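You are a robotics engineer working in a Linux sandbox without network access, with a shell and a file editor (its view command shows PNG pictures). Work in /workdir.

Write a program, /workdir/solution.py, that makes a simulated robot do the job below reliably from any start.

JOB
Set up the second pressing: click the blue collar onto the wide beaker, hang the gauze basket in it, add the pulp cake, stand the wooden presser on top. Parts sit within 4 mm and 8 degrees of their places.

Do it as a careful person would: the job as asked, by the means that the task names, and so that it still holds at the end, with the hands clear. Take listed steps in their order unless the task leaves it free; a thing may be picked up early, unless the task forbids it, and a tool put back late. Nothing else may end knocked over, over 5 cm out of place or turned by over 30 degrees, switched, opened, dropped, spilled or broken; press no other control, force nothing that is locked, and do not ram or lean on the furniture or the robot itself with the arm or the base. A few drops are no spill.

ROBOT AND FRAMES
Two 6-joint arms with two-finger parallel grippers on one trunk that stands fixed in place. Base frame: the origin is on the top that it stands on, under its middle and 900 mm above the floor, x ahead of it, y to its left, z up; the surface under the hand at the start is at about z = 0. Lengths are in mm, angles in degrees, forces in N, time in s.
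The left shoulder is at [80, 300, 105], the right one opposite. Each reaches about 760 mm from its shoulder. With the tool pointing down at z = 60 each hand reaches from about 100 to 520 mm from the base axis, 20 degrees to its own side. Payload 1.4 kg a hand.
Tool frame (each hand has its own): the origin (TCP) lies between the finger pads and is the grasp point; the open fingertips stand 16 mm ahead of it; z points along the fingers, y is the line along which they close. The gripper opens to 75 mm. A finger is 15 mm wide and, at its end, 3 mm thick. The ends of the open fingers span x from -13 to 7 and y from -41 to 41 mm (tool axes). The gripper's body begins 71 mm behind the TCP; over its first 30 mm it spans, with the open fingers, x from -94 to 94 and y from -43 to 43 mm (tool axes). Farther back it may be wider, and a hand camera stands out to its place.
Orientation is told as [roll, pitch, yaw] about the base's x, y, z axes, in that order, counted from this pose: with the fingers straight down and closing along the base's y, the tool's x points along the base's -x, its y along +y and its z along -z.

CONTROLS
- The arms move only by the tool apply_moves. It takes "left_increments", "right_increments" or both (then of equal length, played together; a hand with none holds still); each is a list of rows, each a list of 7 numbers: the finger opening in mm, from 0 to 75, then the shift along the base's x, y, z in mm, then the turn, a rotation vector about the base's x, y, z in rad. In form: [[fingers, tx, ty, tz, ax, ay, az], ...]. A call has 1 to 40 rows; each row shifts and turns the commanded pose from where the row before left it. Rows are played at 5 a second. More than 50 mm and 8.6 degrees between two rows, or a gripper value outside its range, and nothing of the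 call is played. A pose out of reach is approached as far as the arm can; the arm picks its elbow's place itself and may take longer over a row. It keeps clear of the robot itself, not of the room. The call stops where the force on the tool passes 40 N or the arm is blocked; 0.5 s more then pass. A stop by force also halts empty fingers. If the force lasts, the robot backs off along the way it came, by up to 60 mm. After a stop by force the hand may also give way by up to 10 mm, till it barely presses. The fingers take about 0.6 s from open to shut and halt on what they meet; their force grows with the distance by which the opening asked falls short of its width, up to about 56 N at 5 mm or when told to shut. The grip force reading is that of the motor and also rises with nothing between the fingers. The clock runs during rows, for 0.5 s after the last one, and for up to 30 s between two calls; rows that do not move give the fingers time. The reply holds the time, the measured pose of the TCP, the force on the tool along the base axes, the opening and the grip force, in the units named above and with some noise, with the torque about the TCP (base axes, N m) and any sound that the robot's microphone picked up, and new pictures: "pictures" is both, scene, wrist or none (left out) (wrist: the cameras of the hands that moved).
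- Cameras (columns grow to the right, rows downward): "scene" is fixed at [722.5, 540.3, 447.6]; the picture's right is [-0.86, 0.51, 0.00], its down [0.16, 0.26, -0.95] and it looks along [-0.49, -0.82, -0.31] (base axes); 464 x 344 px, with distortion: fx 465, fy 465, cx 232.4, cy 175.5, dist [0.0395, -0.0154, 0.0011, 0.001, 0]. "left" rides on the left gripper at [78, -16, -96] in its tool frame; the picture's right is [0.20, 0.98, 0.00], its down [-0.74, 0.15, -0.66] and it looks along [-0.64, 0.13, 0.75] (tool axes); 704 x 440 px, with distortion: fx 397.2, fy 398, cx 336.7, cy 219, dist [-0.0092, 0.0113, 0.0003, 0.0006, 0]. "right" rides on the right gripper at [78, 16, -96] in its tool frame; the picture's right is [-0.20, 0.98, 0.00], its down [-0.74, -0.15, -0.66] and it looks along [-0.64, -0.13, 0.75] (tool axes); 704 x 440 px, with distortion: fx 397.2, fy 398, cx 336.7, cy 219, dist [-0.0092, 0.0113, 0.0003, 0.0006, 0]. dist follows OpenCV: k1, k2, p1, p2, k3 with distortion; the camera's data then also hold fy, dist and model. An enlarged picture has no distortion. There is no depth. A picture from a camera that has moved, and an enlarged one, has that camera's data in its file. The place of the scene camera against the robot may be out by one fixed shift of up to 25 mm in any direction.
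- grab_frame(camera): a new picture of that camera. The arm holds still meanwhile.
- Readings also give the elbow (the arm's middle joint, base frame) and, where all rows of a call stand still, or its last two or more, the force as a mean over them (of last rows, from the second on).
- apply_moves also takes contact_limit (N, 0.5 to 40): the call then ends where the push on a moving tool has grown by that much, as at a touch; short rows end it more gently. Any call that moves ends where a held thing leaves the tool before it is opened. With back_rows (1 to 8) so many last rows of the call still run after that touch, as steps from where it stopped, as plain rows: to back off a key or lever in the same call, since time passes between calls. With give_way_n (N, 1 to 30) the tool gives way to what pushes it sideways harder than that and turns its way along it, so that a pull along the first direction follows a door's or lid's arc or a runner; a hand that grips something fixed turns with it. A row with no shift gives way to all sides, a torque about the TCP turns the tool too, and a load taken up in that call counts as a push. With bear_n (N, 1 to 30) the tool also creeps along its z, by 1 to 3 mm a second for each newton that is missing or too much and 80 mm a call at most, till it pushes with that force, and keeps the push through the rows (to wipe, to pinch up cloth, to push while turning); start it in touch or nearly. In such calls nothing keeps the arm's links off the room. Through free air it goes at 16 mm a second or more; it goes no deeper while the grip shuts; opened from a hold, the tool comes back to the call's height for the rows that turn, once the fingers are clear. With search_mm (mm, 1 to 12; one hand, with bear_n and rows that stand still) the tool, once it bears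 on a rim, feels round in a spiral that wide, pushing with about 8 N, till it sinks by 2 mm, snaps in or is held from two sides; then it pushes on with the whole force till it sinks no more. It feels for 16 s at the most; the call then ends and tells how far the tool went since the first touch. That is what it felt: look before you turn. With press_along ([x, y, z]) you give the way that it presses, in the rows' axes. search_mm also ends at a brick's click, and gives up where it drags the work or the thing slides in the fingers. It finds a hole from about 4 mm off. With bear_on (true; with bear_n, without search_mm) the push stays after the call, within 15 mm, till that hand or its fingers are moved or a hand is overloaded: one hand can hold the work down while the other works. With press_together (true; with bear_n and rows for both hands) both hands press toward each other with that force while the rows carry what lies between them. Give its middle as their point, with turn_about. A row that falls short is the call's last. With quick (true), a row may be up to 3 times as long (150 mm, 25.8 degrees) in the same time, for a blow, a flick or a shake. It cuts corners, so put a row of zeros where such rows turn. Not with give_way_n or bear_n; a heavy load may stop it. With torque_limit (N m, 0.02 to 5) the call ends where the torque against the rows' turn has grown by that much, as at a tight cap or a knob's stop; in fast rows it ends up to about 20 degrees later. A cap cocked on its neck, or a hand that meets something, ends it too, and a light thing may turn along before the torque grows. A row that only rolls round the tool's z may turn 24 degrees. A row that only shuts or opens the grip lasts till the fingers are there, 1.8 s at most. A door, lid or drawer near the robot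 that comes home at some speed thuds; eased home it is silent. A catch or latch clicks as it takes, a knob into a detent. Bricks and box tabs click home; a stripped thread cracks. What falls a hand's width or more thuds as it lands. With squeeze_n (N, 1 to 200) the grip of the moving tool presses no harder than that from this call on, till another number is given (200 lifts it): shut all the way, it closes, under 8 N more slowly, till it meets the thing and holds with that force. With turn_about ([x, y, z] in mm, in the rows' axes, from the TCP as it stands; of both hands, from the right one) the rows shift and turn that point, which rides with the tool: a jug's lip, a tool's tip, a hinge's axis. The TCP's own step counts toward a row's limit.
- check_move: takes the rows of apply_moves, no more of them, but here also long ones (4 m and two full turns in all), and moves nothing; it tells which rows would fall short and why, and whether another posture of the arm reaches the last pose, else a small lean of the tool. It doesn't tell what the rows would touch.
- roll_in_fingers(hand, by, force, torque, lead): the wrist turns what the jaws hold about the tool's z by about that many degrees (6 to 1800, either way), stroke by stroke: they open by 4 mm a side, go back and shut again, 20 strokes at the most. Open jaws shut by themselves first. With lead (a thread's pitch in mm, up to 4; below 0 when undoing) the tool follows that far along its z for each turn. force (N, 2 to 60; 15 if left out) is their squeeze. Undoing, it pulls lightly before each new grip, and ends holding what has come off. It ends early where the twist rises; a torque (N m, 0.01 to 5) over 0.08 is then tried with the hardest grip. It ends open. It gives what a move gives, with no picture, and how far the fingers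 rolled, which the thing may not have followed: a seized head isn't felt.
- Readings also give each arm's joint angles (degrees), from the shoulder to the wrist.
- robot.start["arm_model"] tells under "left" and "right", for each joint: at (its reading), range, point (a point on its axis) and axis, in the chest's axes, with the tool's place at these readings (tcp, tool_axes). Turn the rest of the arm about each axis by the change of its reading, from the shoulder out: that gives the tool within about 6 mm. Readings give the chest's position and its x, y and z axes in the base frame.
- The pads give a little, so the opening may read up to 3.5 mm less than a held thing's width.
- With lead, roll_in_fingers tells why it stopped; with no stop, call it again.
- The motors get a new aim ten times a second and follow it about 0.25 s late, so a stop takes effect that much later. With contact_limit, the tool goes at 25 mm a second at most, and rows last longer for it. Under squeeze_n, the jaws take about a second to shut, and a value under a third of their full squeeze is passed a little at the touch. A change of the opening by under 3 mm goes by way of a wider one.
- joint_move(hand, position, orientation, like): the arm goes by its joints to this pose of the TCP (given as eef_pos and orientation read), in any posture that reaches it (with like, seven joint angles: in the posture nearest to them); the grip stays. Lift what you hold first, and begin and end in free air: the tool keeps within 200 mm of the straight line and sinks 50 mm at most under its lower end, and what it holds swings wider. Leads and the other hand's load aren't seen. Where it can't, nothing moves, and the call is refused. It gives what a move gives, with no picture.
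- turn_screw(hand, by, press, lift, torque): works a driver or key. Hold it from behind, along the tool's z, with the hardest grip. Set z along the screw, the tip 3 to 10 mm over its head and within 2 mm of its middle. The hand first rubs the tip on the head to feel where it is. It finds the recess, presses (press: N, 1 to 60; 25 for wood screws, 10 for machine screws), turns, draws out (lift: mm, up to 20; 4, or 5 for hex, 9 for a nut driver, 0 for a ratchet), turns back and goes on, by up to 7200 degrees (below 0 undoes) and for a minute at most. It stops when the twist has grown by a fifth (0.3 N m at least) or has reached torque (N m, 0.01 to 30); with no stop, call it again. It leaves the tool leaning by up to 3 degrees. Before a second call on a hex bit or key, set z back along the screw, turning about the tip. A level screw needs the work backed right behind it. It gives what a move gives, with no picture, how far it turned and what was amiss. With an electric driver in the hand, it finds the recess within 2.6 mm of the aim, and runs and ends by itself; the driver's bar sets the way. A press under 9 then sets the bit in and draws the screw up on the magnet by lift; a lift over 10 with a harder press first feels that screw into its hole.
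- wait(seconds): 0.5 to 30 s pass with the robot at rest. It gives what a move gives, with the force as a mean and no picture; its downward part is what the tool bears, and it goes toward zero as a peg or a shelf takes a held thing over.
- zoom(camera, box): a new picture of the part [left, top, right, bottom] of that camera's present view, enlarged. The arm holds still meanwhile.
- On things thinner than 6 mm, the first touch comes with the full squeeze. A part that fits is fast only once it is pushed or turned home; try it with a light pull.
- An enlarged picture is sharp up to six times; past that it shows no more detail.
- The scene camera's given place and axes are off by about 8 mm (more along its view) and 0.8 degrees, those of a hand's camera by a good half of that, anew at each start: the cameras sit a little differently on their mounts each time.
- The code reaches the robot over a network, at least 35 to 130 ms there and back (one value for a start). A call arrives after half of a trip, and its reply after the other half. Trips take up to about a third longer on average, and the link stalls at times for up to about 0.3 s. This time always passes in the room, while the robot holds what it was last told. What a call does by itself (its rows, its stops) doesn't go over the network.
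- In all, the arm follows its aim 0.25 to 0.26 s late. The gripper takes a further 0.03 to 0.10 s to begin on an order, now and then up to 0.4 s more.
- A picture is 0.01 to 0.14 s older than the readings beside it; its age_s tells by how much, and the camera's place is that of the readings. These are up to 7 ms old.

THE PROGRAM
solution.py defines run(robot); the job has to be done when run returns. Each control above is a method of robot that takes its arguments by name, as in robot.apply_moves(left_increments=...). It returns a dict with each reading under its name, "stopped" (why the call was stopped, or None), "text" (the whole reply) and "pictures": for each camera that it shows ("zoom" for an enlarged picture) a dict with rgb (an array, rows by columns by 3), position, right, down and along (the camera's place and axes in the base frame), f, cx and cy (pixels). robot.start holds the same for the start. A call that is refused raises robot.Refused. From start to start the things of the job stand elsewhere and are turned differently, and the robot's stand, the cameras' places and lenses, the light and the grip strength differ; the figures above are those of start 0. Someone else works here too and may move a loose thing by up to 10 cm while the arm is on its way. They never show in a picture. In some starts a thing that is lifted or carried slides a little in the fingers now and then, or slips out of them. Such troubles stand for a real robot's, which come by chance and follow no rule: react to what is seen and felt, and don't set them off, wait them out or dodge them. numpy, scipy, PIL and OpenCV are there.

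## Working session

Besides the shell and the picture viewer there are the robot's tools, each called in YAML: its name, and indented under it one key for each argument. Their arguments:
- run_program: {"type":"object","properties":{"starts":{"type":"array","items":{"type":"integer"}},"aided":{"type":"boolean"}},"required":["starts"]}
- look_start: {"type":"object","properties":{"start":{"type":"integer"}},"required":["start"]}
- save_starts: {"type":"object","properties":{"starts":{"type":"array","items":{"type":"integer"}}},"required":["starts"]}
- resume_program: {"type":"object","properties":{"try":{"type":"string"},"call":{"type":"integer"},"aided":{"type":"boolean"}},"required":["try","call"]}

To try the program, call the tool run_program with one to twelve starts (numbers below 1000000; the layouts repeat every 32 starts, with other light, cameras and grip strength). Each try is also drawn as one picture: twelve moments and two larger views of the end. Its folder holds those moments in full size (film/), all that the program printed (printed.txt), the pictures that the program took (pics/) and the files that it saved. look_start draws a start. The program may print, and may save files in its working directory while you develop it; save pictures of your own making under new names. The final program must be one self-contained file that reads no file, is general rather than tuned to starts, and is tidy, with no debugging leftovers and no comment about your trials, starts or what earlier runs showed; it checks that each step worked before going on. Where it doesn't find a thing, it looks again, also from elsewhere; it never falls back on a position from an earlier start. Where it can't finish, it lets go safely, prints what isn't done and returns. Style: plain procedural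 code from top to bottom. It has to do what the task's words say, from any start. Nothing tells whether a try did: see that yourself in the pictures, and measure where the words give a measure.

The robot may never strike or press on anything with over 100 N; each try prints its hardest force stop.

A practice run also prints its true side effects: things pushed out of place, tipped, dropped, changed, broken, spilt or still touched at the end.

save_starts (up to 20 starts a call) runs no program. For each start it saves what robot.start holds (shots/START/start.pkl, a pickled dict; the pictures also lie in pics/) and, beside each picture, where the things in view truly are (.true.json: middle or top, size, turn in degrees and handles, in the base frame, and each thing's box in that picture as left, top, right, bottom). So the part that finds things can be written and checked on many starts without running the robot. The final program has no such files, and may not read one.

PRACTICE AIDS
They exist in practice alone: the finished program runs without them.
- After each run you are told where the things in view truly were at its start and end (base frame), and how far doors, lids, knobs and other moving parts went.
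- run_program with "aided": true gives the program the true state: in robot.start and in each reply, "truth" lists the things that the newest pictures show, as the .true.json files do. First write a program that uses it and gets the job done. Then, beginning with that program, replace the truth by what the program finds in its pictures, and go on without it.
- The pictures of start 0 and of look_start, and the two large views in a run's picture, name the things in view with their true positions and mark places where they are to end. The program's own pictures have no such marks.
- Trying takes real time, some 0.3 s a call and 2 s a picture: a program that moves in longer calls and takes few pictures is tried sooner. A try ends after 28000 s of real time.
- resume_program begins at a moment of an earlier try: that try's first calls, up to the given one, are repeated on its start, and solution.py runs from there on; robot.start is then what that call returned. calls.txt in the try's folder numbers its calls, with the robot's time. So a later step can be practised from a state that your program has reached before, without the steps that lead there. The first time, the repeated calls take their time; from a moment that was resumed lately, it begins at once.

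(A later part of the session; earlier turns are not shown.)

```bash
cd /workdir; ls; cat mk.sh; wc -l src/*.py; for d in runs/050*; do echo == $d; grep -E "DROP|DEAD|CRASH|again|SEAT|plan (left|right)|DIP|END|LOWER" $d/printed.txt | sed 's/^ *//' | cut -c1-130; done
```

```text
a1.py
a2.py
arms.pkl
bump.py
cover.py
dbg.py
dets.pkl
dev.py
ds.py
e1.py
ed.py
em.py
em2.py
em3.py
em4.py
ex1.py
ex10.py
ex11.py
ex12.py
ex2.py
ex3.py
ex4.py
ex5.py
ex6.py
ex7.py
ex8.py
ex9.py
exd.py
exd.txt
exd2.py
exr.py
final_v1.py
final_v2.py
fing.py
fing2.py
geo.py
k1.pkl
k1.py
k10.pkl
k10.py
k11.py
k12.py
k13.pkl
k13.py
k14.py
k15.py
k2.py
k3.py
k4.py
k5.py
k6.py
k7.py
k8.pkl
k8.py
k9.py
kin.py
l0.txt
l1.txt
lg.sh
lib.py
mem.py
mk.sh
mont.py
mounts.pkl
mv.py
pics
pl.py
pl2.py
pot.txt
pw.py
res.py
runs
s1.pkl
s1.py
s2.py
s3.py
seat.pkl
seat_R.pkl
seat_views.pkl
seatp_R.pkl
seatp_views.pkl
shots
sm.sh
solution.py
src
src_old1
src_old2
src_old3
src_old4
src_old5
src_old6
src_old7
start0
t1.py
t10.py
t11.py
t12.py
t13.py
t2.py
t3.py
t4.py
t5.py
t6.py
t7.npy
t7.py
t8.py
t9.py
t_fr.py
t_lean.py
t_lean2.py
t_lean3.py
t_lean4.py
t_line.py
t_mc.py
t_nud.py
t_pot.py
t_seat.py
t_seat2.py
t_seatp.py
t_seatp2.py
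tab.py
tv.py
v
#!/bin/bash
cd /workdir; if [ "$1" = final ]; then cat src/*.py > solution.py; else cat src/*.py dbg.py $1 > solution.py; fi; python3 -c "import ast;ast.parse(open('solution.py').read())"
  199 src/10_head.py
  189 src/20_arms.py
  344 src/30_vision.py
  198 src/40_world.py
  217 src/50_plan.py
  477 src/60_job.py
 1624 total
== runs/050_start235
plan left cost 22.2 side 1.0 pitch 0.0 pick_yaw -45.0 put_yaw -30.0
DROP collar off 31 at [261.0, 185.0, 44.0] tilt 54 rel [   1.2   63.2 -109. ]
Trying the collar again: test drop.
SEAT collar [  1.6  57.7 -19.1   3.6  46.4] true [   1.2   63.2 -109. ] 54
SEAT collar None true [   1.2   63.2 -109. ] 54
SEAT collar None true [   1.2   63.2 -109. ] 54
plan left cost 68.0 side -1.0 pitch 0.0 pick_yaw -90.0 put_yaw -30.0
LOWER collar True rel [-0.2  0.1  0. ] est [ 0.6 -0.2 -0.7]
SEAT collar [-0.6 -0.5  0.8  0.3  0.4] true [-0.2  0.1  0. ] 0
plan left cost 3.9 side 1.0 pitch 15.0 pick_yaw -45.0 put_yaw -60.0
Trying the basket again: the fingers missed the basket.
plan right cost 6.7 side -1.0 pitch 22.0 pick_yaw 105.0 put_yaw 75.0
DROP basket off 33 at [220.0, 179.0, 115.0] tilt 0 rel [22.3 45.1 40. ]
Trying the basket again: test drop.
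SEAT basket [23.2 43.6 38.4  0.7 -0.1] true [22.3 45.1 40. ] 0
SEAT basket [22.8 41.9 39.   1.1  0.9] true [22.3 45.1 40. ] 0
SEAT basket None true [22.3 45.1 40. ] 0
plan left cost 0.0 side -1.0 pitch 15.0 pick_yaw -45.0 put_yaw -60.0
DROP basket off 34 at [192.0, 171.0, 115.0] tilt 0 rel [-13.9  27.9  40. ]
Trying the basket again: test drop.
SEAT basket [-11.8  27.5  36.8  -1.6  -0. ] true [-13.9  27.9  40. ] 0
SEAT basket None true [-13.9  27.9  40. ] 0
SEAT basket None true [-13.9  27.9  40. ] 0
plan left cost 0.1 side 1.0 pitch 15.0 pick_yaw -45.0 put_yaw -45.0
DROP basket off 18 at [204.0, 142.0, 82.0] tilt 28 rel [ -1.   -0.3 -31. ]
Trying the basket again: test drop.
SEAT basket None true [ -1.   -0.3 -31. ] 28
SEAT basket [  7.7  -6.9  24.8 -19.8  18.1] true [ -1.   -0.3 -31. ] 28
SEAT basket [  7.9  -6.8  25.1 -20.1  18. ] true [ -1.   -0.3 -31. ] 28
plan left cost 2.0 side 1.0 pitch 8.0 pick_yaw -90.0 put_yaw -45.0
LOWER basket True rel [0.7 2.  0. ] est [ 1.   0.8 -0.5]
SEAT basket [ 0.5  2.1 -1.2  0.7 -1. ] true [0.7 1.  0. ] 0
END collar [-0.2  0.1  0. ] t0; basket [0.7 1.  0. ] t0; cake [159.5 -60.1 -47. ] t0; presser [ -63.5 -122.1  -75. ] t0;
== runs/050_start239
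plan left cost 12.4 side 1.0 pitch 0.0 pick_yaw 60.0 put_yaw -30.0
DROP collar off 15 at [207.0, 50.0, 82.0] tilt 9 rel [-15.4   3.  -10. ]
Trying the collar again: test drop.
SEAT collar [-14.    4.1   9.9  -7.8   2.4] true [-15.4   3.  -10. ] 9
SEAT collar [-15.1   5.5   9.6  -7.6   2.4] true [-15.4   3.  -10. ] 9
SEAT collar [-13.5   5.5   6.1  -7.5   1.4] true [-15.4   3.  -10. ] 9
plan left cost 1.6 side 1.0 pitch 15.0 pick_yaw -45.0 put_yaw -30.0
LOWER collar False rel [ 4.2 -5.2  9. ] est [ 1.3 -2.1 12.5]
LOWER collar True rel [-0.3  0.5  0. ] est [-2.   1.8  1. ]
SEAT collar [0.1 3.9 1.7 1.2 1. ] true [-0.3  0.5  0. ] 0
plan right cost 6.9 side -1.0 pitch 22.0 pick_yaw 165.0 put_yaw 60.0
DROP basket off 12 at [203.0, 2.0, 113.0] tilt 26 rel [6.  4.2 2. ]
Trying the basket again: test drop.
SEAT basket [-6.2 -7.2 24.9 17.6 17.9] true [6.  4.2 2. ] 26
SEAT basket [-5.5 -7.3 23.  16.7 18.2] true [6.  4.2 2. ] 26
SEAT basket [-5.8 -7.1 23.8 17.1 18.2] true [6.  4.2 2. ] 26
plan left cost 3.5 side -1.0 pitch 15.0 pick_yaw -105.0 put_yaw -75.0
DROP basket off 12 at [212.0, -7.0, 115.0] tilt 28 rel [3.6 7.2 0. ]
Trying the basket again: test drop.
SEAT basket [-3.  -9.8 25.9  9.  26.9] true [3.6 7.2 0. ] 28
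SEAT basket [ -3.3 -10.3  25.6   8.9  27.2] true [3.6 7.2 0. ] 28
SEAT basket [ -3.4 -10.1  23.8   8.6  26.1] true [3.6 7.2 0. ] 28
plan left cost 2.1 side -1.0 pitch 15.0 pick_yaw -90.0 put_yaw -75.0
DROP basket off 49 at [211.0, -18.0, 83.0] tilt 26 rel [  0.5  -2.5 -29. ]
Trying the basket again: test drop.
SEAT basket [  6.8  10.1   4.4  -2.1 -30.4] true [  0.5  -2.5 -29. ] 26
SEAT basket [  2.1   8.2  23.4  -5.  -22.6] true [  0.5  -2.5 -29. ] 26
SEAT basket [  2.7   7.2  21.8  -6.7 -21.2] true [  0.5  -2.5 -29. ] 26
plan right cost 3.0 side 1.0 pitch 15.0 pick_yaw 75.0 put_yaw 90.0
LOWER basket True rel [-1.7  0.   0. ] est [-1.   1.4 -0.4]
SEAT basket [-2.2  0.2 -2.6  1.1 -0.7] true [-1.7 -1.   0. ] 0
END collar [-0.3  0.5  0. ] t0; basket [-1.7 -1.   0. ] t0; cake [146.  -88.6 -47. ] t0; presser [119.   30.4 -75. ] t0;
== runs/050_start240
plan left cost 4.4 side 1.0 pitch 0.0 pick_yaw -15.0 put_yaw -45.0
DROP collar off 16 at [141.0, -59.0, 32.0] tilt 148 rel [ -57.5 -137.7  -95. ]
Trying the collar again: test drop.
SEAT collar None true [ -57.5 -137.7  -95. ] 148
SEAT collar None true [ -57.5 -137.7  -95. ] 148
SEAT collar None true [ -57.5 -137.7  -95. ] 148
DEAD the collar is nowhere to be seen
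END collar [ -57.5 -137.7  -95. ] t148; basket [ 16.5 -83.   50. ] t0; cake [168.  137.8  -2. ] t0; presser [158.  250.8 -30. ] t0
== runs/050_start241
plan left cost 19.1 side 1.0 pitch 0.0 pick_yaw -15.0 put_yaw 30.0
Trying the collar again: the collar isn't under the hand.
plan left cost 43.7 side 1.0 pitch 15.0 pick_yaw -120.0 put_yaw -45.0
Trying the collar again: stopped in row 7 (left hand): the held thing left the tool; the commanded pose is now the measured one.
plan left cost 36.1 side 1.0 pitch 0.0 pick_yaw -90.0 put_yaw -30.0
DROP collar off 27 at [206.0, 72.0, 88.0] tilt 19 rel [-17.5 -25.2 -25. ]
Trying the collar again: test drop.
SEAT collar [-17.4 -21.3   3.  -10.4 -14.9] true [-17.5 -25.2 -25. ] 19
SEAT collar [-17.4 -21.9   4.  -10.1 -14.8] true [-17.5 -25.2 -25. ] 19
SEAT collar [-18.1 -21.2   1.8 -10.3 -15.5] true [-17.5 -25.2 -25. ] 19
plan left cost 0.2 side 1.0 pitch 15.0 pick_yaw -45.0 put_yaw -45.0
LOWER collar True rel [-0.   0.7  0. ] est [ 0.1 -0.5 -1.1]
SEAT collar [-0.6  0.4 -0.1  0.1  0.3] true [-0.   0.7  0. ] 0
plan right cost 2.9 side 1.0 pitch 15.0 pick_yaw 75.0 put_yaw 75.0
DROP basket off 11 at [228.0, 29.0, 83.0] tilt 29 rel [  1.9  -1.3 -33. ]
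Trying the basket again: test drop.
SEAT basket [ -1.8   9.6  25.1   8.1 -25.5] true [  1.9  -1.3 -33. ] 29
SEAT basket [ -2.9   8.9  25.7   8.9 -24.9] true [  1.9  -1.3 -33. ] 29
SEAT basket [ -3.2   8.9  26.1   9.5 -24.7] true [  1.9  -1.3 -33. ] 29
plan right cost 5.3 side 1.0 pitch 15.0 pick_yaw 90.0 put_yaw 90.0
DROP basket off 19 at [232.0, 29.0, 82.0] tilt 27 rel [  1.6  -1.3 -30. ]
Trying the basket again: test drop.
SEAT basket [ -1.    9.3  24.2   6.1 -24.8] true [  1.6  -1.3 -30. ] 27
SEAT basket [ -2.6   9.3  25.4   7.6 -25.2] true [  1.6  -1.3 -30. ] 27
SEAT basket [ -2.3   8.   23.9   7.4 -23.4] true [  1.6  -1.3 -30. ] 27
plan left cost 5.0 side 1.0 pitch 30.0 pick_yaw -45.0 put_yaw -45.0
DROP basket off 11 at [220.0, 30.0, 93.0] tilt 25 rel [-4.2 -0.4 -8. ]
Trying the basket again: test drop.
SEAT basket None true [-4.2 -0.4 -8. ] 25
SEAT basket [  8.8   1.8  24.  -23.3  -5. ] true [-4.2 -0.4 -8. ] 25
SEAT basket [  9.2   2.1  24.4 -23.8  -5.1] true [-4.2 -0.4 -8. ] 25
plan left cost 0.0 side 1.0 pitch 15.0 pick_yaw -45.0 put_yaw -45.0
LOWER basket True rel [0.8 1.1 0. ] est [ 1.4  0.1 -0.7]
SEAT basket [-1.1 -1.2 -1.7  0.1  0.5] true [-1.2 -1.9  0. ] 0
END collar [-0.   0.7  0. ] t0; basket [-1.2 -1.9  0. ] t0; cake [148.2 -86.8 -47. ] t0; presser [118.2  31.2 -75. ] t0;
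== runs/050_start242
plan right cost 17.7 side -1.0 pitch 0.0 pick_yaw 120.0 put_yaw 60.0
DROP collar off 20 at [216.0, -358.0, 44.0] tilt 56 rel [ -33.7  -48.8 -110. ]
Trying the collar again: test drop.
SEAT collar [-29.9 -46.3 -19.3 -26.3 -37.5] true [ -33.7  -48.8 -110. ] 56
SEAT collar [-28.  -45.8 -17.4 -26.9 -39.1] true [ -33.7  -48.8 -110. ] 56
SEAT collar [-27.2 -45.1 -17.1 -26.8 -39.2] true [ -33.7  -48.8 -110. ] 56
plan right cost 158.3 side 1.0 pitch 8.0 pick_yaw -60.0 put_yaw -75.0
LOWER collar True rel [-0.5 -0.9  0. ] est [0.1 0.3 0. ]
SEAT collar [0.5 2.3 0.5 0.  0.2] true [-0.5  0.1  0. ] 0
plan right cost 9.2 side 1.0 pitch 15.0 pick_yaw -150.0 put_yaw -15.0
Trying the basket again: the basket's handle points another way.
plan right cost 9.8 side -1.0 pitch 15.0 pick_yaw 60.0 put_yaw 45.0
DROP basket off 27 at [217.0, -304.0, 101.0] tilt 41 rel [ 1.8 -0.3 -9. ]
Trying the basket again: test drop.
SEAT basket [ 20.4  -8.1  35.4 -34.   14.8] true [ 1.8 -0.3 -9. ] 41
SEAT basket [ 20.2  -9.8  37.3 -33.3  15.6] true [ 1.8 -0.3 -9. ] 41
SEAT basket [ 20.9  -9.2  37.3 -34.   15.3] true [ 1.8 -0.3 -9. ] 41
plan right cost 16.5 side -1.0 pitch 30.0 pick_yaw 135.0 put_yaw 60.0
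DROP basket off 28 at [188.0, -271.0, 119.0] tilt 15 rel [-13.6 -10.4  24. ]
Trying the basket again: test drop.
SEAT basket [-20.8 -14.9  38.4  12.3   8.7] true [-13.6 -10.4  24. ] 15
SEAT basket [-20.3 -15.   37.8  12.7   8.6] true [-13.6 -10.4  24. ] 15
SEAT basket [-20.7 -15.   38.3  12.7   8.2] true [-13.6 -10.4  24. ] 15
plan right cost 4.9 side -1.0 pitch 22.0 pick_yaw 0.0 put_yaw 60.0
DROP basket off 42 at [210.0, -292.0, 91.0] tilt 43 rel [  5.3   1.3 -36. ]
Trying the basket again: test drop.
SEAT basket [ 21.8 -11.   36.6 -34.5  18.4] true [  5.3   1.3 -36. ] 43
SEAT basket [ 20.6 -12.4  39.1 -33.1  19.3] true [  5.3   1.3 -36. ] 43
SEAT basket [ 21.1 -11.3  38.5 -34.1  18.7] true [  5.3   1.3 -36. ] 43
plan right cost 15.4 side 1.0 pitch 8.0 pick_yaw -45.0 put_yaw -15.0
LOWER basket True rel [-1.1  1.  -2. ] est [ 0.4  1.  -1.5]
SEAT basket [-1.4  0.2 -1.4  0.5  0.3] true [-1.1 -0.   0. ] 0
END collar [-0.5  0.1  0. ] t0; basket [-1.1 -0.   0. ] t0; cake [135.6 -99.1 -47. ] t0; presser [111.6  18.9 -75. ] t0;
== runs/050_start243
plan right cost 8.4 side -1.0 pitch 0.0 pick_yaw 75.0 put_yaw 0.0
DROP collar off 24 at [285.0, -317.0, 47.0] tilt 63 rel [  51.9    0.1 -113. ]
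Trying the collar again: test drop.
SEAT collar None true [  51.9    0.1 -113. ] 63
SEAT collar None true [  51.9    0.1 -113. ] 63
SEAT collar None true [  51.9    0.1 -113. ] 63
DEAD the collar is nowhere to be seen
END collar [  51.9    0.1 -113. ] t63; basket [-107.7 -225.2   68. ] t0; cake [211.8 150.1  -2. ] t0; presser [173.8 255.1 -30. ] 
```

```bash
cd /workdir; cat src/10_head.py src/20_arms.py
```

```text
"""Sets up the second pressing: collar onto the beaker, basket into the collar,
pulp cake into the basket, presser onto the cake.

Every part is round, so the hand cameras find it by fitting circles of known size.
Lengths are in mm and poses are (position, rotation matrix) in the base frame.
"""
from types import SimpleNamespace

import cv2
import numpy as np
from scipy.ndimage import gaussian_filter1d, maximum_filter
from scipy.optimize import least_squares

HANDS = ("left", "right")
UP = np.array([0.0, 0.0, 1.0])
UPRIGHT = np.eye(3)
TOOL_DOWN = np.diag([-1.0, 1.0, -1.0])
JOINTS = [0, 1, 3, 4, 5, 6]  # the six of the seven joint readings that move
BACKLASH = np.array([0.19, 0.05, 0.04, 0.09, 0.1, 0.1])  # degrees by which each link trails its joint's reading
SLACK = BACKLASH + [0.27, 0.9, 0.82, 0.65, 0.55, 0.5]  # and by which it trails its command
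# What is unknown about an arm, as mean and spread: the zeros of its joints and a twist of the hand, in degrees,
# and the error of the tool's place in the starting posture, in mm.
ERROR_MEAN = np.array([0, 0.6, -0.5, 2, 0, 0.5, 0, -0.3, 0, 0.5, 0, -1.5])
ERROR_SPREAD = np.array([0.85, 0.7, 0.7, 2.2, 2.5, 2.1, 0.45, 0.45, 0.3, 1.5, 2, 1.7])

# The parts, measured from the middle of their foot.
#   rings:   (radius, height, kind of edge that the circle makes in a picture)
#   profile: (radius, height) of the outside, from the foot up
#   search:  height and radii of the circles by which the part is first spotted
#   handle:  (inner radius, outer radius, height, colour)
#   mouth:   (radius, height) of the opening through which other parts show
PARTS = {
    "collar": dict(
        feature="blue", search=(13, (62.5, 40)), handle=(64, 127, 14, "blue"), mouth=(39, 12),
        rings=[(62.5, 15, "outline"), (62.0, 0.5, "outline"),
               (42.3, 15, "hole"), (40, 12.8, "hole"), (40, 10, "hole")],
        profile=[(62.0, 0.5), (62.5, 15)]),
    "beaker": dict(
        feature="light", search=(80, (55.4,)), rings=[(55.4, 79.6, "ridge")],
        profile=[(56, 0), (56, 80)]),
    "basket": dict(
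        feature="steel", search=(58, (38.6,)), handle=(57, 118, 57, "red"), mouth=(37, 58),
        rings=[(38.6, 58, "ridge"), (47, 43, "step")],
        profile=[(36, 0), (38, 3), (38, 42), (47, 42.5), (47, 43), (38.5, 43.5), (39.5, 58)]),
    "cake": dict(
        feature="pulp", search=(22, (24,)),
        rings=[(23.5, 25, "outline"), (24.3, 21, "outline"), (24.3, 2, "outline")],
        profile=[(24.3, 2), (24.3, 21), (23.5, 25)]),
    "presser": dict(
        feature="wood", search=(12, (33.5,)),
        rings=[(33.5, 1, "outline"), (33.5, 13.5, "outline"), (30, 16, "outline"),
               (15.2, 65, "outline"), (15.2, 73, "outline"), (11.5, 77.5, "outline")],
        profile=[(33.5, 1), (33.5, 13.5), (30, 16), (15, 16.5), (10, 25), (10, 58),
                 (15.2, 65), (15.2, 73), (11.5, 77.5)]),
    "tumbler": dict(
        feature="light", search=(104, (37.2,)), rings=[(37.2, 104, "ridge")],
        profile=[(32, 0), (37, 105)]),
    "pot": dict(
        feature="light", search=(100, (100,)), handle=(130, 250, 108, "red"), rings=[(100, 99.5, "outline")],
        profile=[(85, 0), (88, 96), (100, 99.5)]),
}
CLUTTER = ("tumbler", "pot")  # the tall things that stand near the work; the pot carries a strainer with a long handle

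EMPTY = 1.5  # the opening under which shut fingers hold nothing

# How each part is taken and where it goes.
#   pinch:   radius and height on the part of the spot that the fingers close on
#   depth:   how far ahead of the TCP that spot lies;  pitch: the best lean of the fingers
#   opening: of the fingers on the way in;  width: the least and the most while they hold;  squeeze: in N
#   onto:    the part that it is centred on
#   entry, seat: height of its foot over that part's foot as it reaches the rim and when it is home
#   off:     how far from the middle it may seem to sit; the collar and the basket centre themselves
#   doubt:   by how much a single look may be out
STEPS = {
    "collar": dict(pinch=(51.2, 10), depth=10, pitch=15, opening=46, width=(16, 28), squeeze=40,
                   onto="beaker", entry=80, seat=70, off=8, doubt=2),
    "basket": dict(pinch=(38.3, 54), depth=11, pitch=15, opening=26, width=(EMPTY, 10), squeeze=25,
                   onto="collar", entry=15, seat=-25, off=8, doubt=2),
    "cake": dict(pinch=(0, 16), depth=11, pitch=15, opening=75, width=(42, 57), squeeze=12,
                 onto="basket", entry=58, seat=6, off=1.5, doubt=2),
    "presser": dict(pinch=(0, 69), depth=-18, pitch=8, opening=52, width=(16, 35), squeeze=40,
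                    onto="basket", entry=58, seat=30, off=2.0, doubt=1),
}
CAKE_TOP = 30  # over the foot of the basket that it lies in
TIPPED, HANDLE_ROLL = 77, 70.5  # the basket on its side: its tilt, and its handle's turn from straight down
RIGHTING_PATH = [(74, 100), (72, 62), (53, 66), (38, 73), (18, 78), (-10, 80), (-5, 110)]  # ahead of its foot, and up
STEEPEST = 66  # the greatest tilt at which a part is still picked up as it lies
LEVEL = (2, 0.3)  # the doubt in height and tilt about a part that is known to stand level
ATTEMPTS = 14
PITCHES = (0, 8, 15, 22, 30)
YAWS = np.arange(-180, 180, 15.0)
CLEAR = 125  # a height above all the dishes on the counter
LOW_DISHES = 65  # and one above the bowls and plates
OVERHANG = 85  # and one under the strainer's handle
WORK_RADIUS = 450  # the parts of the job stand this close together
FAR_SIDE = 490  # the x from which tall appliances may stand

# Postures, the same for both arms.
PARKED = np.array([0, -28, 95, 80, 90, 0.0])
FIRST_LOOK = np.array([10, -25, 95, 82, 80, 60.0])
SURVEY = np.array([[42, -29, 104, 82, 62, 112], [20, -5, 80, 82, 63, 112],
                   [0, -22, 92, 82, 75, 112], [5, -28, 104, 82, 100, 112.0]])
WIDER_SURVEY = np.array([[0, -37, 103, 80, 114, 104], [-6, -19, 92, 73, 114, 92], [8, -20, 98, 84, 55, 98],
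                         [40, -34, 104, 67, 107, 87], [33, -35, 97, 84, 86, 62], [60, -5, 85, 84, 90, 0],
                         [0, -22, 92, 82, 100, -112.0]])

# The right hand's camera in its tool frame; the left one is its mirror image.
MOUNT_POSITION = np.array([78.3, 16.1, -96.1])
MOUNT_AXES = np.array([[-0.2029, 0.9792, 0.0], [-0.7386, -0.1530, -0.6565], [-0.6428, -0.1332, 0.7543]]).T
FINGERTIP = np.array([1, 0, 16.3])  # of the shut fingers
# A finger in the tool frame, y counted from its pad: its outline as the camera sees it, and convex pieces.
FINGER_OUTLINE = np.array([[8, 17.6, -40.5], [7.7, 6.6, -13.5], [7.2, 1.6, 15.6], [5, 0, 15.6],
                           [-4.9, 0, 16.4], [-17.8, -0.5, -0.5], [-48.5, 1.6, -35.5]])
FINGER_PIECES = [np.array([[7.5, 2.5, 16.5], [7, 0, 16.5], [-5, 0, 16.5], [-5, 2.5, 16.5],
                           [8, 6.6, -13.5], [8, 0, -13.5], [-29, 0, -13.5], [-29, 6.6, -13.5]]),
                 np.array([[8, 6.6, -13.5], [8, 0, -13.5], [-29, 0, -13.5], [-29, 6.6, -13.5],
                           [9, 24, -52], [9, 0, -52], [-70, 0, -52], [-70, 24, -52]]),
                 np.array([[x, y, z] for x in (11, -94) for y in (-60, 27) for z in (-51, -62)])]


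class Setback(Exception):
    """A step didn't go as planned, and is worth another try."""


class DeadEnd(Exception):
    """The job can't be finished."""


# ---------------------------------------------------------------- geometry

def unit(v):
    return v / (np.linalg.norm(v, axis=-1, keepdims=True) + 1e-12)


def rotation(vector):
    return cv2.Rodrigues(np.array(vector, float))[0]


def rotation_vector(matrix):
    skew = np.array([matrix[2, 1] - matrix[1, 2], matrix[0, 2] - matrix[2, 0], matrix[1, 0] - matrix[0, 1]]) / 2
    sine, cosine = np.linalg.norm(skew), (np.trace(matrix) - 1) / 2
    if sine < 1e-3 and cosine < 0:
        return cv2.Rodrigues(np.ascontiguousarray(matrix))[0].ravel()
    return skew * np.arctan2(sine, cosine) / max(sine, 1e-12)


def about_z(degrees):
    return rotation([0, 0, np.radians(degrees)])


def swing(a, b):
    """The shortest rotation that takes direction a to direction b."""
    axis = np.cross(a, b)
    return rotation(unit(axis) * np.arctan2(np.linalg.norm(axis), a @ b))


def lean_of(pose):
    """The rotation by which a pose is tilted."""
    return swing(UP, pose[1][:, 2])


def angle_between(a, b):
    return np.degrees(np.arctan2(np.linalg.norm(np.cross(a, b)), a @ b))


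def heading(v):
    return np.degrees(np.arctan2(v[..., 1], v[..., 0]))


def direction(degrees):
    a = np.radians(degrees)
    return np.stack([np.cos(a), np.sin(a), np.zeros_like(a)], -1)


def place_points(pose, points):
    return pose[0] + points @ pose[1].T


def compose(a, b):
    return a[0] + a[1] @ b[0], a[1] @ b[1]


def invert(pose):
    return -pose[1].T @ pose[0], pose[1].T


def circle(radius, height, count=48):
    return radius * direction(np.arange(count) * 360 / count) + height * UP


def raised(pose, height):
    return pose[0] + height * UP, pose[1]


def apart(a, b):
    """The distance between two places, seen from above."""
    return np.linalg.norm((a - b)[..., :2], axis=-1)


# ---------------------------------------------------------------- arms

def make_arm(robot, hand):
    model, chest = robot.start["arm_model"][hand], np.array(robot.start["chest position"])
    left, _, right = np.linalg.svd(np.array(model["tool_axes"]).T)
    limits = np.array(model["range"], float)[JOINTS]
    arm = SimpleNamespace(
        robot=robot, hand=hand, zero=np.array(model["at"])[JOINTS], low=limits[:, 0] + 3, high=limits[:, 1] - 3,
        points=np.array(model["point"])[JOINTS] + chest, axes=unit(np.array(model["axis"], float)[JOINTS]),
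        tool=(np.array(model["tcp"]) + chest, left @ right), mount=nominal_mount(hand),
        lead=np.zeros(6), grip=75.0, load=None, heard="")
    set_errors(arm, ERROR_MEAN)
    note(arm, robot.start)
    arm.command = chain(arm, arm.q)[0]
    return arm


def set_errors(arm, errors):
    arm.errors, arm.offsets, arm.twist = errors, errors[:6], rotation(np.radians(errors[6:9]))
    arm.shift = arm.tool[0] + errors[9:] - chain(arm, arm.zero + arm.offsets)[0][0]


def note(arm, reply):
    arm.q = np.array(reply[arm.hand + "_joint angles"])[JOINTS] - BACKLASH * np.clip(arm.lead / SLACK, -1, 1)
    arm.opening, arm.squeeze = reply[arm.hand + "_opening"], reply[arm.hand + "_gripper_force"]
    arm.heard += "".join(line for line in reply.get("text", "").splitlines() if line.startswith("heard"))
    return reply


def chain(arm, angles):
    """The tool's pose and the joints' points and axes, for one posture or many."""
    turns = np.radians(angles - arm.zero)[..., None, None]
    shift, turned = np.zeros(angles.shape[:-1] + (3,)), np.eye(3)
    points, axes = [], []
    for i, (point, axis) in enumerate(zip(arm.points, arm.axes)):
        cross, turn = np.cross(np.eye(3), axis), turns[..., i, :, :]
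        points.append(shift + turned @ point)
        turned = turned @ (np.eye(3) + np.sin(turn) * cross + (1 - np.cos(turn)) * (cross @ cross))
        axes.append(turned @ axis)
        shift = points[-1] - turned @ point
    return (shift + turned @ arm.tool[0], turned @ arm.tool[1]), np.stack(points, -2), np.stack(axes, -2)


def tool_pose(arm, q=None):
    """Where the tool truly is in this posture (the present one if none is given)."""
    position, axes = chain(arm, (arm.q if q is None else q) + arm.offsets)[0]
    return position + arm.shift, axes @ arm.twist


def solve(arm, pose, seed=None, lever=200.0):
    """Joint readings that come closest to one pose or many, and by how much they miss.

    A turn of one radian counts as much as `lever` mm: a short lever gives up the orientation first.
    """
    pose = pose[0] - arm.shift, pose[1] @ arm.twist.T
    if seed is None:
        seed = np.tile([0.0, 0, 90, 70, 90, 0], pose[0].shape[:-1] + (1,))
        seed[..., 0] = heading(pose[0] - arm.points[0]) * arm.axes[0][2]
    q = np.clip(seed, arm.low, arm.high)
    for _ in range(30):
        (position, turned), points, axes = chain(arm, q + arm.offsets)
        miss = np.concatenate([pose[0] - position, lever / 2 * np.cross(turned, pose[1], axis=-2).sum(-1)], -1)
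        slopes = np.concatenate([np.cross(axes, position[..., None, :] - points), lever * axes], -1)
        pull = (slopes @ miss[..., None])[..., 0]
        slopes = slopes * ~((q >= arm.high) & (pull > 0) | (q <= arm.low) & (pull < 0))[..., None]
        step = np.degrees(np.linalg.solve(slopes @ np.swapaxes(slopes, -1, -2) + 100 * np.eye(6),
                                          slopes @ miss[..., None])[..., 0])
        if np.abs(step).max() < 0.005:
            break
        q = np.clip(q + step / np.maximum(1, np.abs(step).max(-1, keepdims=True) / 20), arm.low, arm.high)
    askew = np.linalg.norm(turned - pose[1], axis=(-2, -1)) / 1.4
    return q, np.linalg.norm(pose[0] - position, axis=-1) + lever * askew


def play(arm, rows, **options):
    """Plays rows of shift and turn with the present grip; returns the last reply. A stop is a setback."""
    for first in range(0, len(rows), 40):
        batch = rows[first:first + 40]
        increments = [[float(arm.grip), *map(float, row)] for row in batch]
        reply = note(arm, arm.robot.apply_moves(**{arm.hand + "_increments": increments}, **options))
        if reply["stopped"]:
            arm.lead, arm.command = np.zeros(6), chain(arm, arm.q)[0]
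            raise Setback(reply["stopped"])
        for row in batch:
            arm.command = arm.command[0] + row[:3], rotation(row[3:]) @ arm.command[1]
    return reply


def row_between(a, b):
    return np.r_[b[0] - a[0], rotation_vector(b[1] @ a[1].T)]


def rows_through(arm, commands):
    """The shifts and turns that take the commanded pose from each posture to the next."""
    poses = list(zip(*chain(arm, np.array(commands))[0]))
    return [row_between(a, b) for a, b in zip(poses, poses[1:])]


def shortened(rows):
    """The same move in rows that are short enough, with a still one at the end."""
    counts = [int(max(np.linalg.norm(row[:3]) / 45, np.linalg.norm(row[3:]) / 0.14)) + 1 for row in rows]
    return [row / count for row, count in zip(rows, counts) for _ in range(count)] + [np.zeros(6)]


def relax(arm):
    """Takes the command back to where the arm is, so that it no longer pushes on anything."""
    arm.lead = np.zeros(6)
    play(arm, shortened([row_between(arm.command, chain(arm, arm.q)[0])]))


def follow(arm, path):
    """Takes the arm through these postures, commanding each joint ahead by as much as it trails."""
    start = reached = arm.q
    commands = [arm.q + arm.lead]
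    for q in path:
        moves = np.abs(q - reached) > 0.08
        arm.lead = np.where(moves, SLACK * np.sign(q - reached), arm.lead)
        reached = np.where(moves, q, reached)
        commands.append(reached + arm.lead)
    play(arm, shortened(rows_through(arm, commands)))
    miss = np.abs(reached - arm.q).max()
    if miss > 3:
        relax(arm)
    elif miss < 0.6 and np.abs(reached - start).max() > 8:  # a long move that arrives leaves no push behind
        arm.command = chain(arm, arm.q + arm.lead)[0]


def can_reach(arm, postures):
    """Whether the arm can go through these postures without meeting the robot itself."""
    way = np.vstack([np.linspace(a, b, 4)[1:] for a, b in zip([arm.q, *postures], postures)])
    rows = [[float(arm.grip), *map(float, row)] for row in rows_through(arm, [arm.q + arm.lead, *way])]
    return "fall short" not in arm.robot.check_move(**{arm.hand + "_increments": rows})["text"]


def eased(steps):
    """Shares of a move, row by row, that start and end slowly."""
    count = int(steps) + 1
    return (1 - np.cos(np.pi * np.arange(1, count + 1) / count))[:, None] / 2


def way_to(arm, q):
    distance = np.linalg.norm(tool_pose(arm, q)[0] - tool_pose(arm)[0])
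    return arm.q + eased(max(distance / 24, np.abs(q - arm.q).max() / 4.5) + 1) * (q - arm.q)


def travel(arm, q):
    """Moves by the joints, for long ways above everything."""
    follow(arm, way_to(arm, q))


def glide(arm, pose, pace=10.0, lever=200.0):
    """Moves the tool along a straight line, by about `pace` mm a row."""
    position, axes = tool_pose(arm)
    turn = rotation_vector(pose[1] @ axes.T)
    shares = eased(max(np.linalg.norm(pose[0] - position), 200 * np.linalg.norm(turn)) / pace)
    poses = position + shares * (pose[0] - position), np.array([rotation(s * turn) @ axes for s in shares])
    follow(arm, solve(arm, poses, np.tile(arm.q, (len(shares), 1)), lever)[0])


def creep(arm, point, goal, stride, push_limit=4):
    """Lowers a point of the tool frame to the goal in short steps, each aimed anew; stops where it meets something.

    Returns the way that is left to go.
    """
    push = 0.0
    while True:
        position, axes = tool_pose(arm)
        way = goal - position - axes @ point
        if way[2] > -1.2 or push > push_limit:
            return way
        aim = position + way * [1, 1, 1 / np.ceil(-way[2] / stride)]
        follow(arm, [solve(arm, (aim, axes), arm.q, 100)[0]])
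        push = max(0, push + tool_pose(arm)[0][2] - aim[2] - 0.7)


def home_in(arm, point, goal):
    """Creeps to a goal in free air, and does so again from above if it arrives beside it."""
    for tolerance in (1.0, 1.2, 1.5, np.inf):
        way = creep(arm, point, goal, 5)
        if np.hypot(*way[:2]) < tolerance:
            return way
        glide(arm, (tool_pose(arm)[0] + way + 9 * UP, tool_pose(arm)[1]), 5)


def set_grip(arm, opening, **options):
    arm.grip = opening
    play(arm, np.zeros((3, 6)), **options)
```

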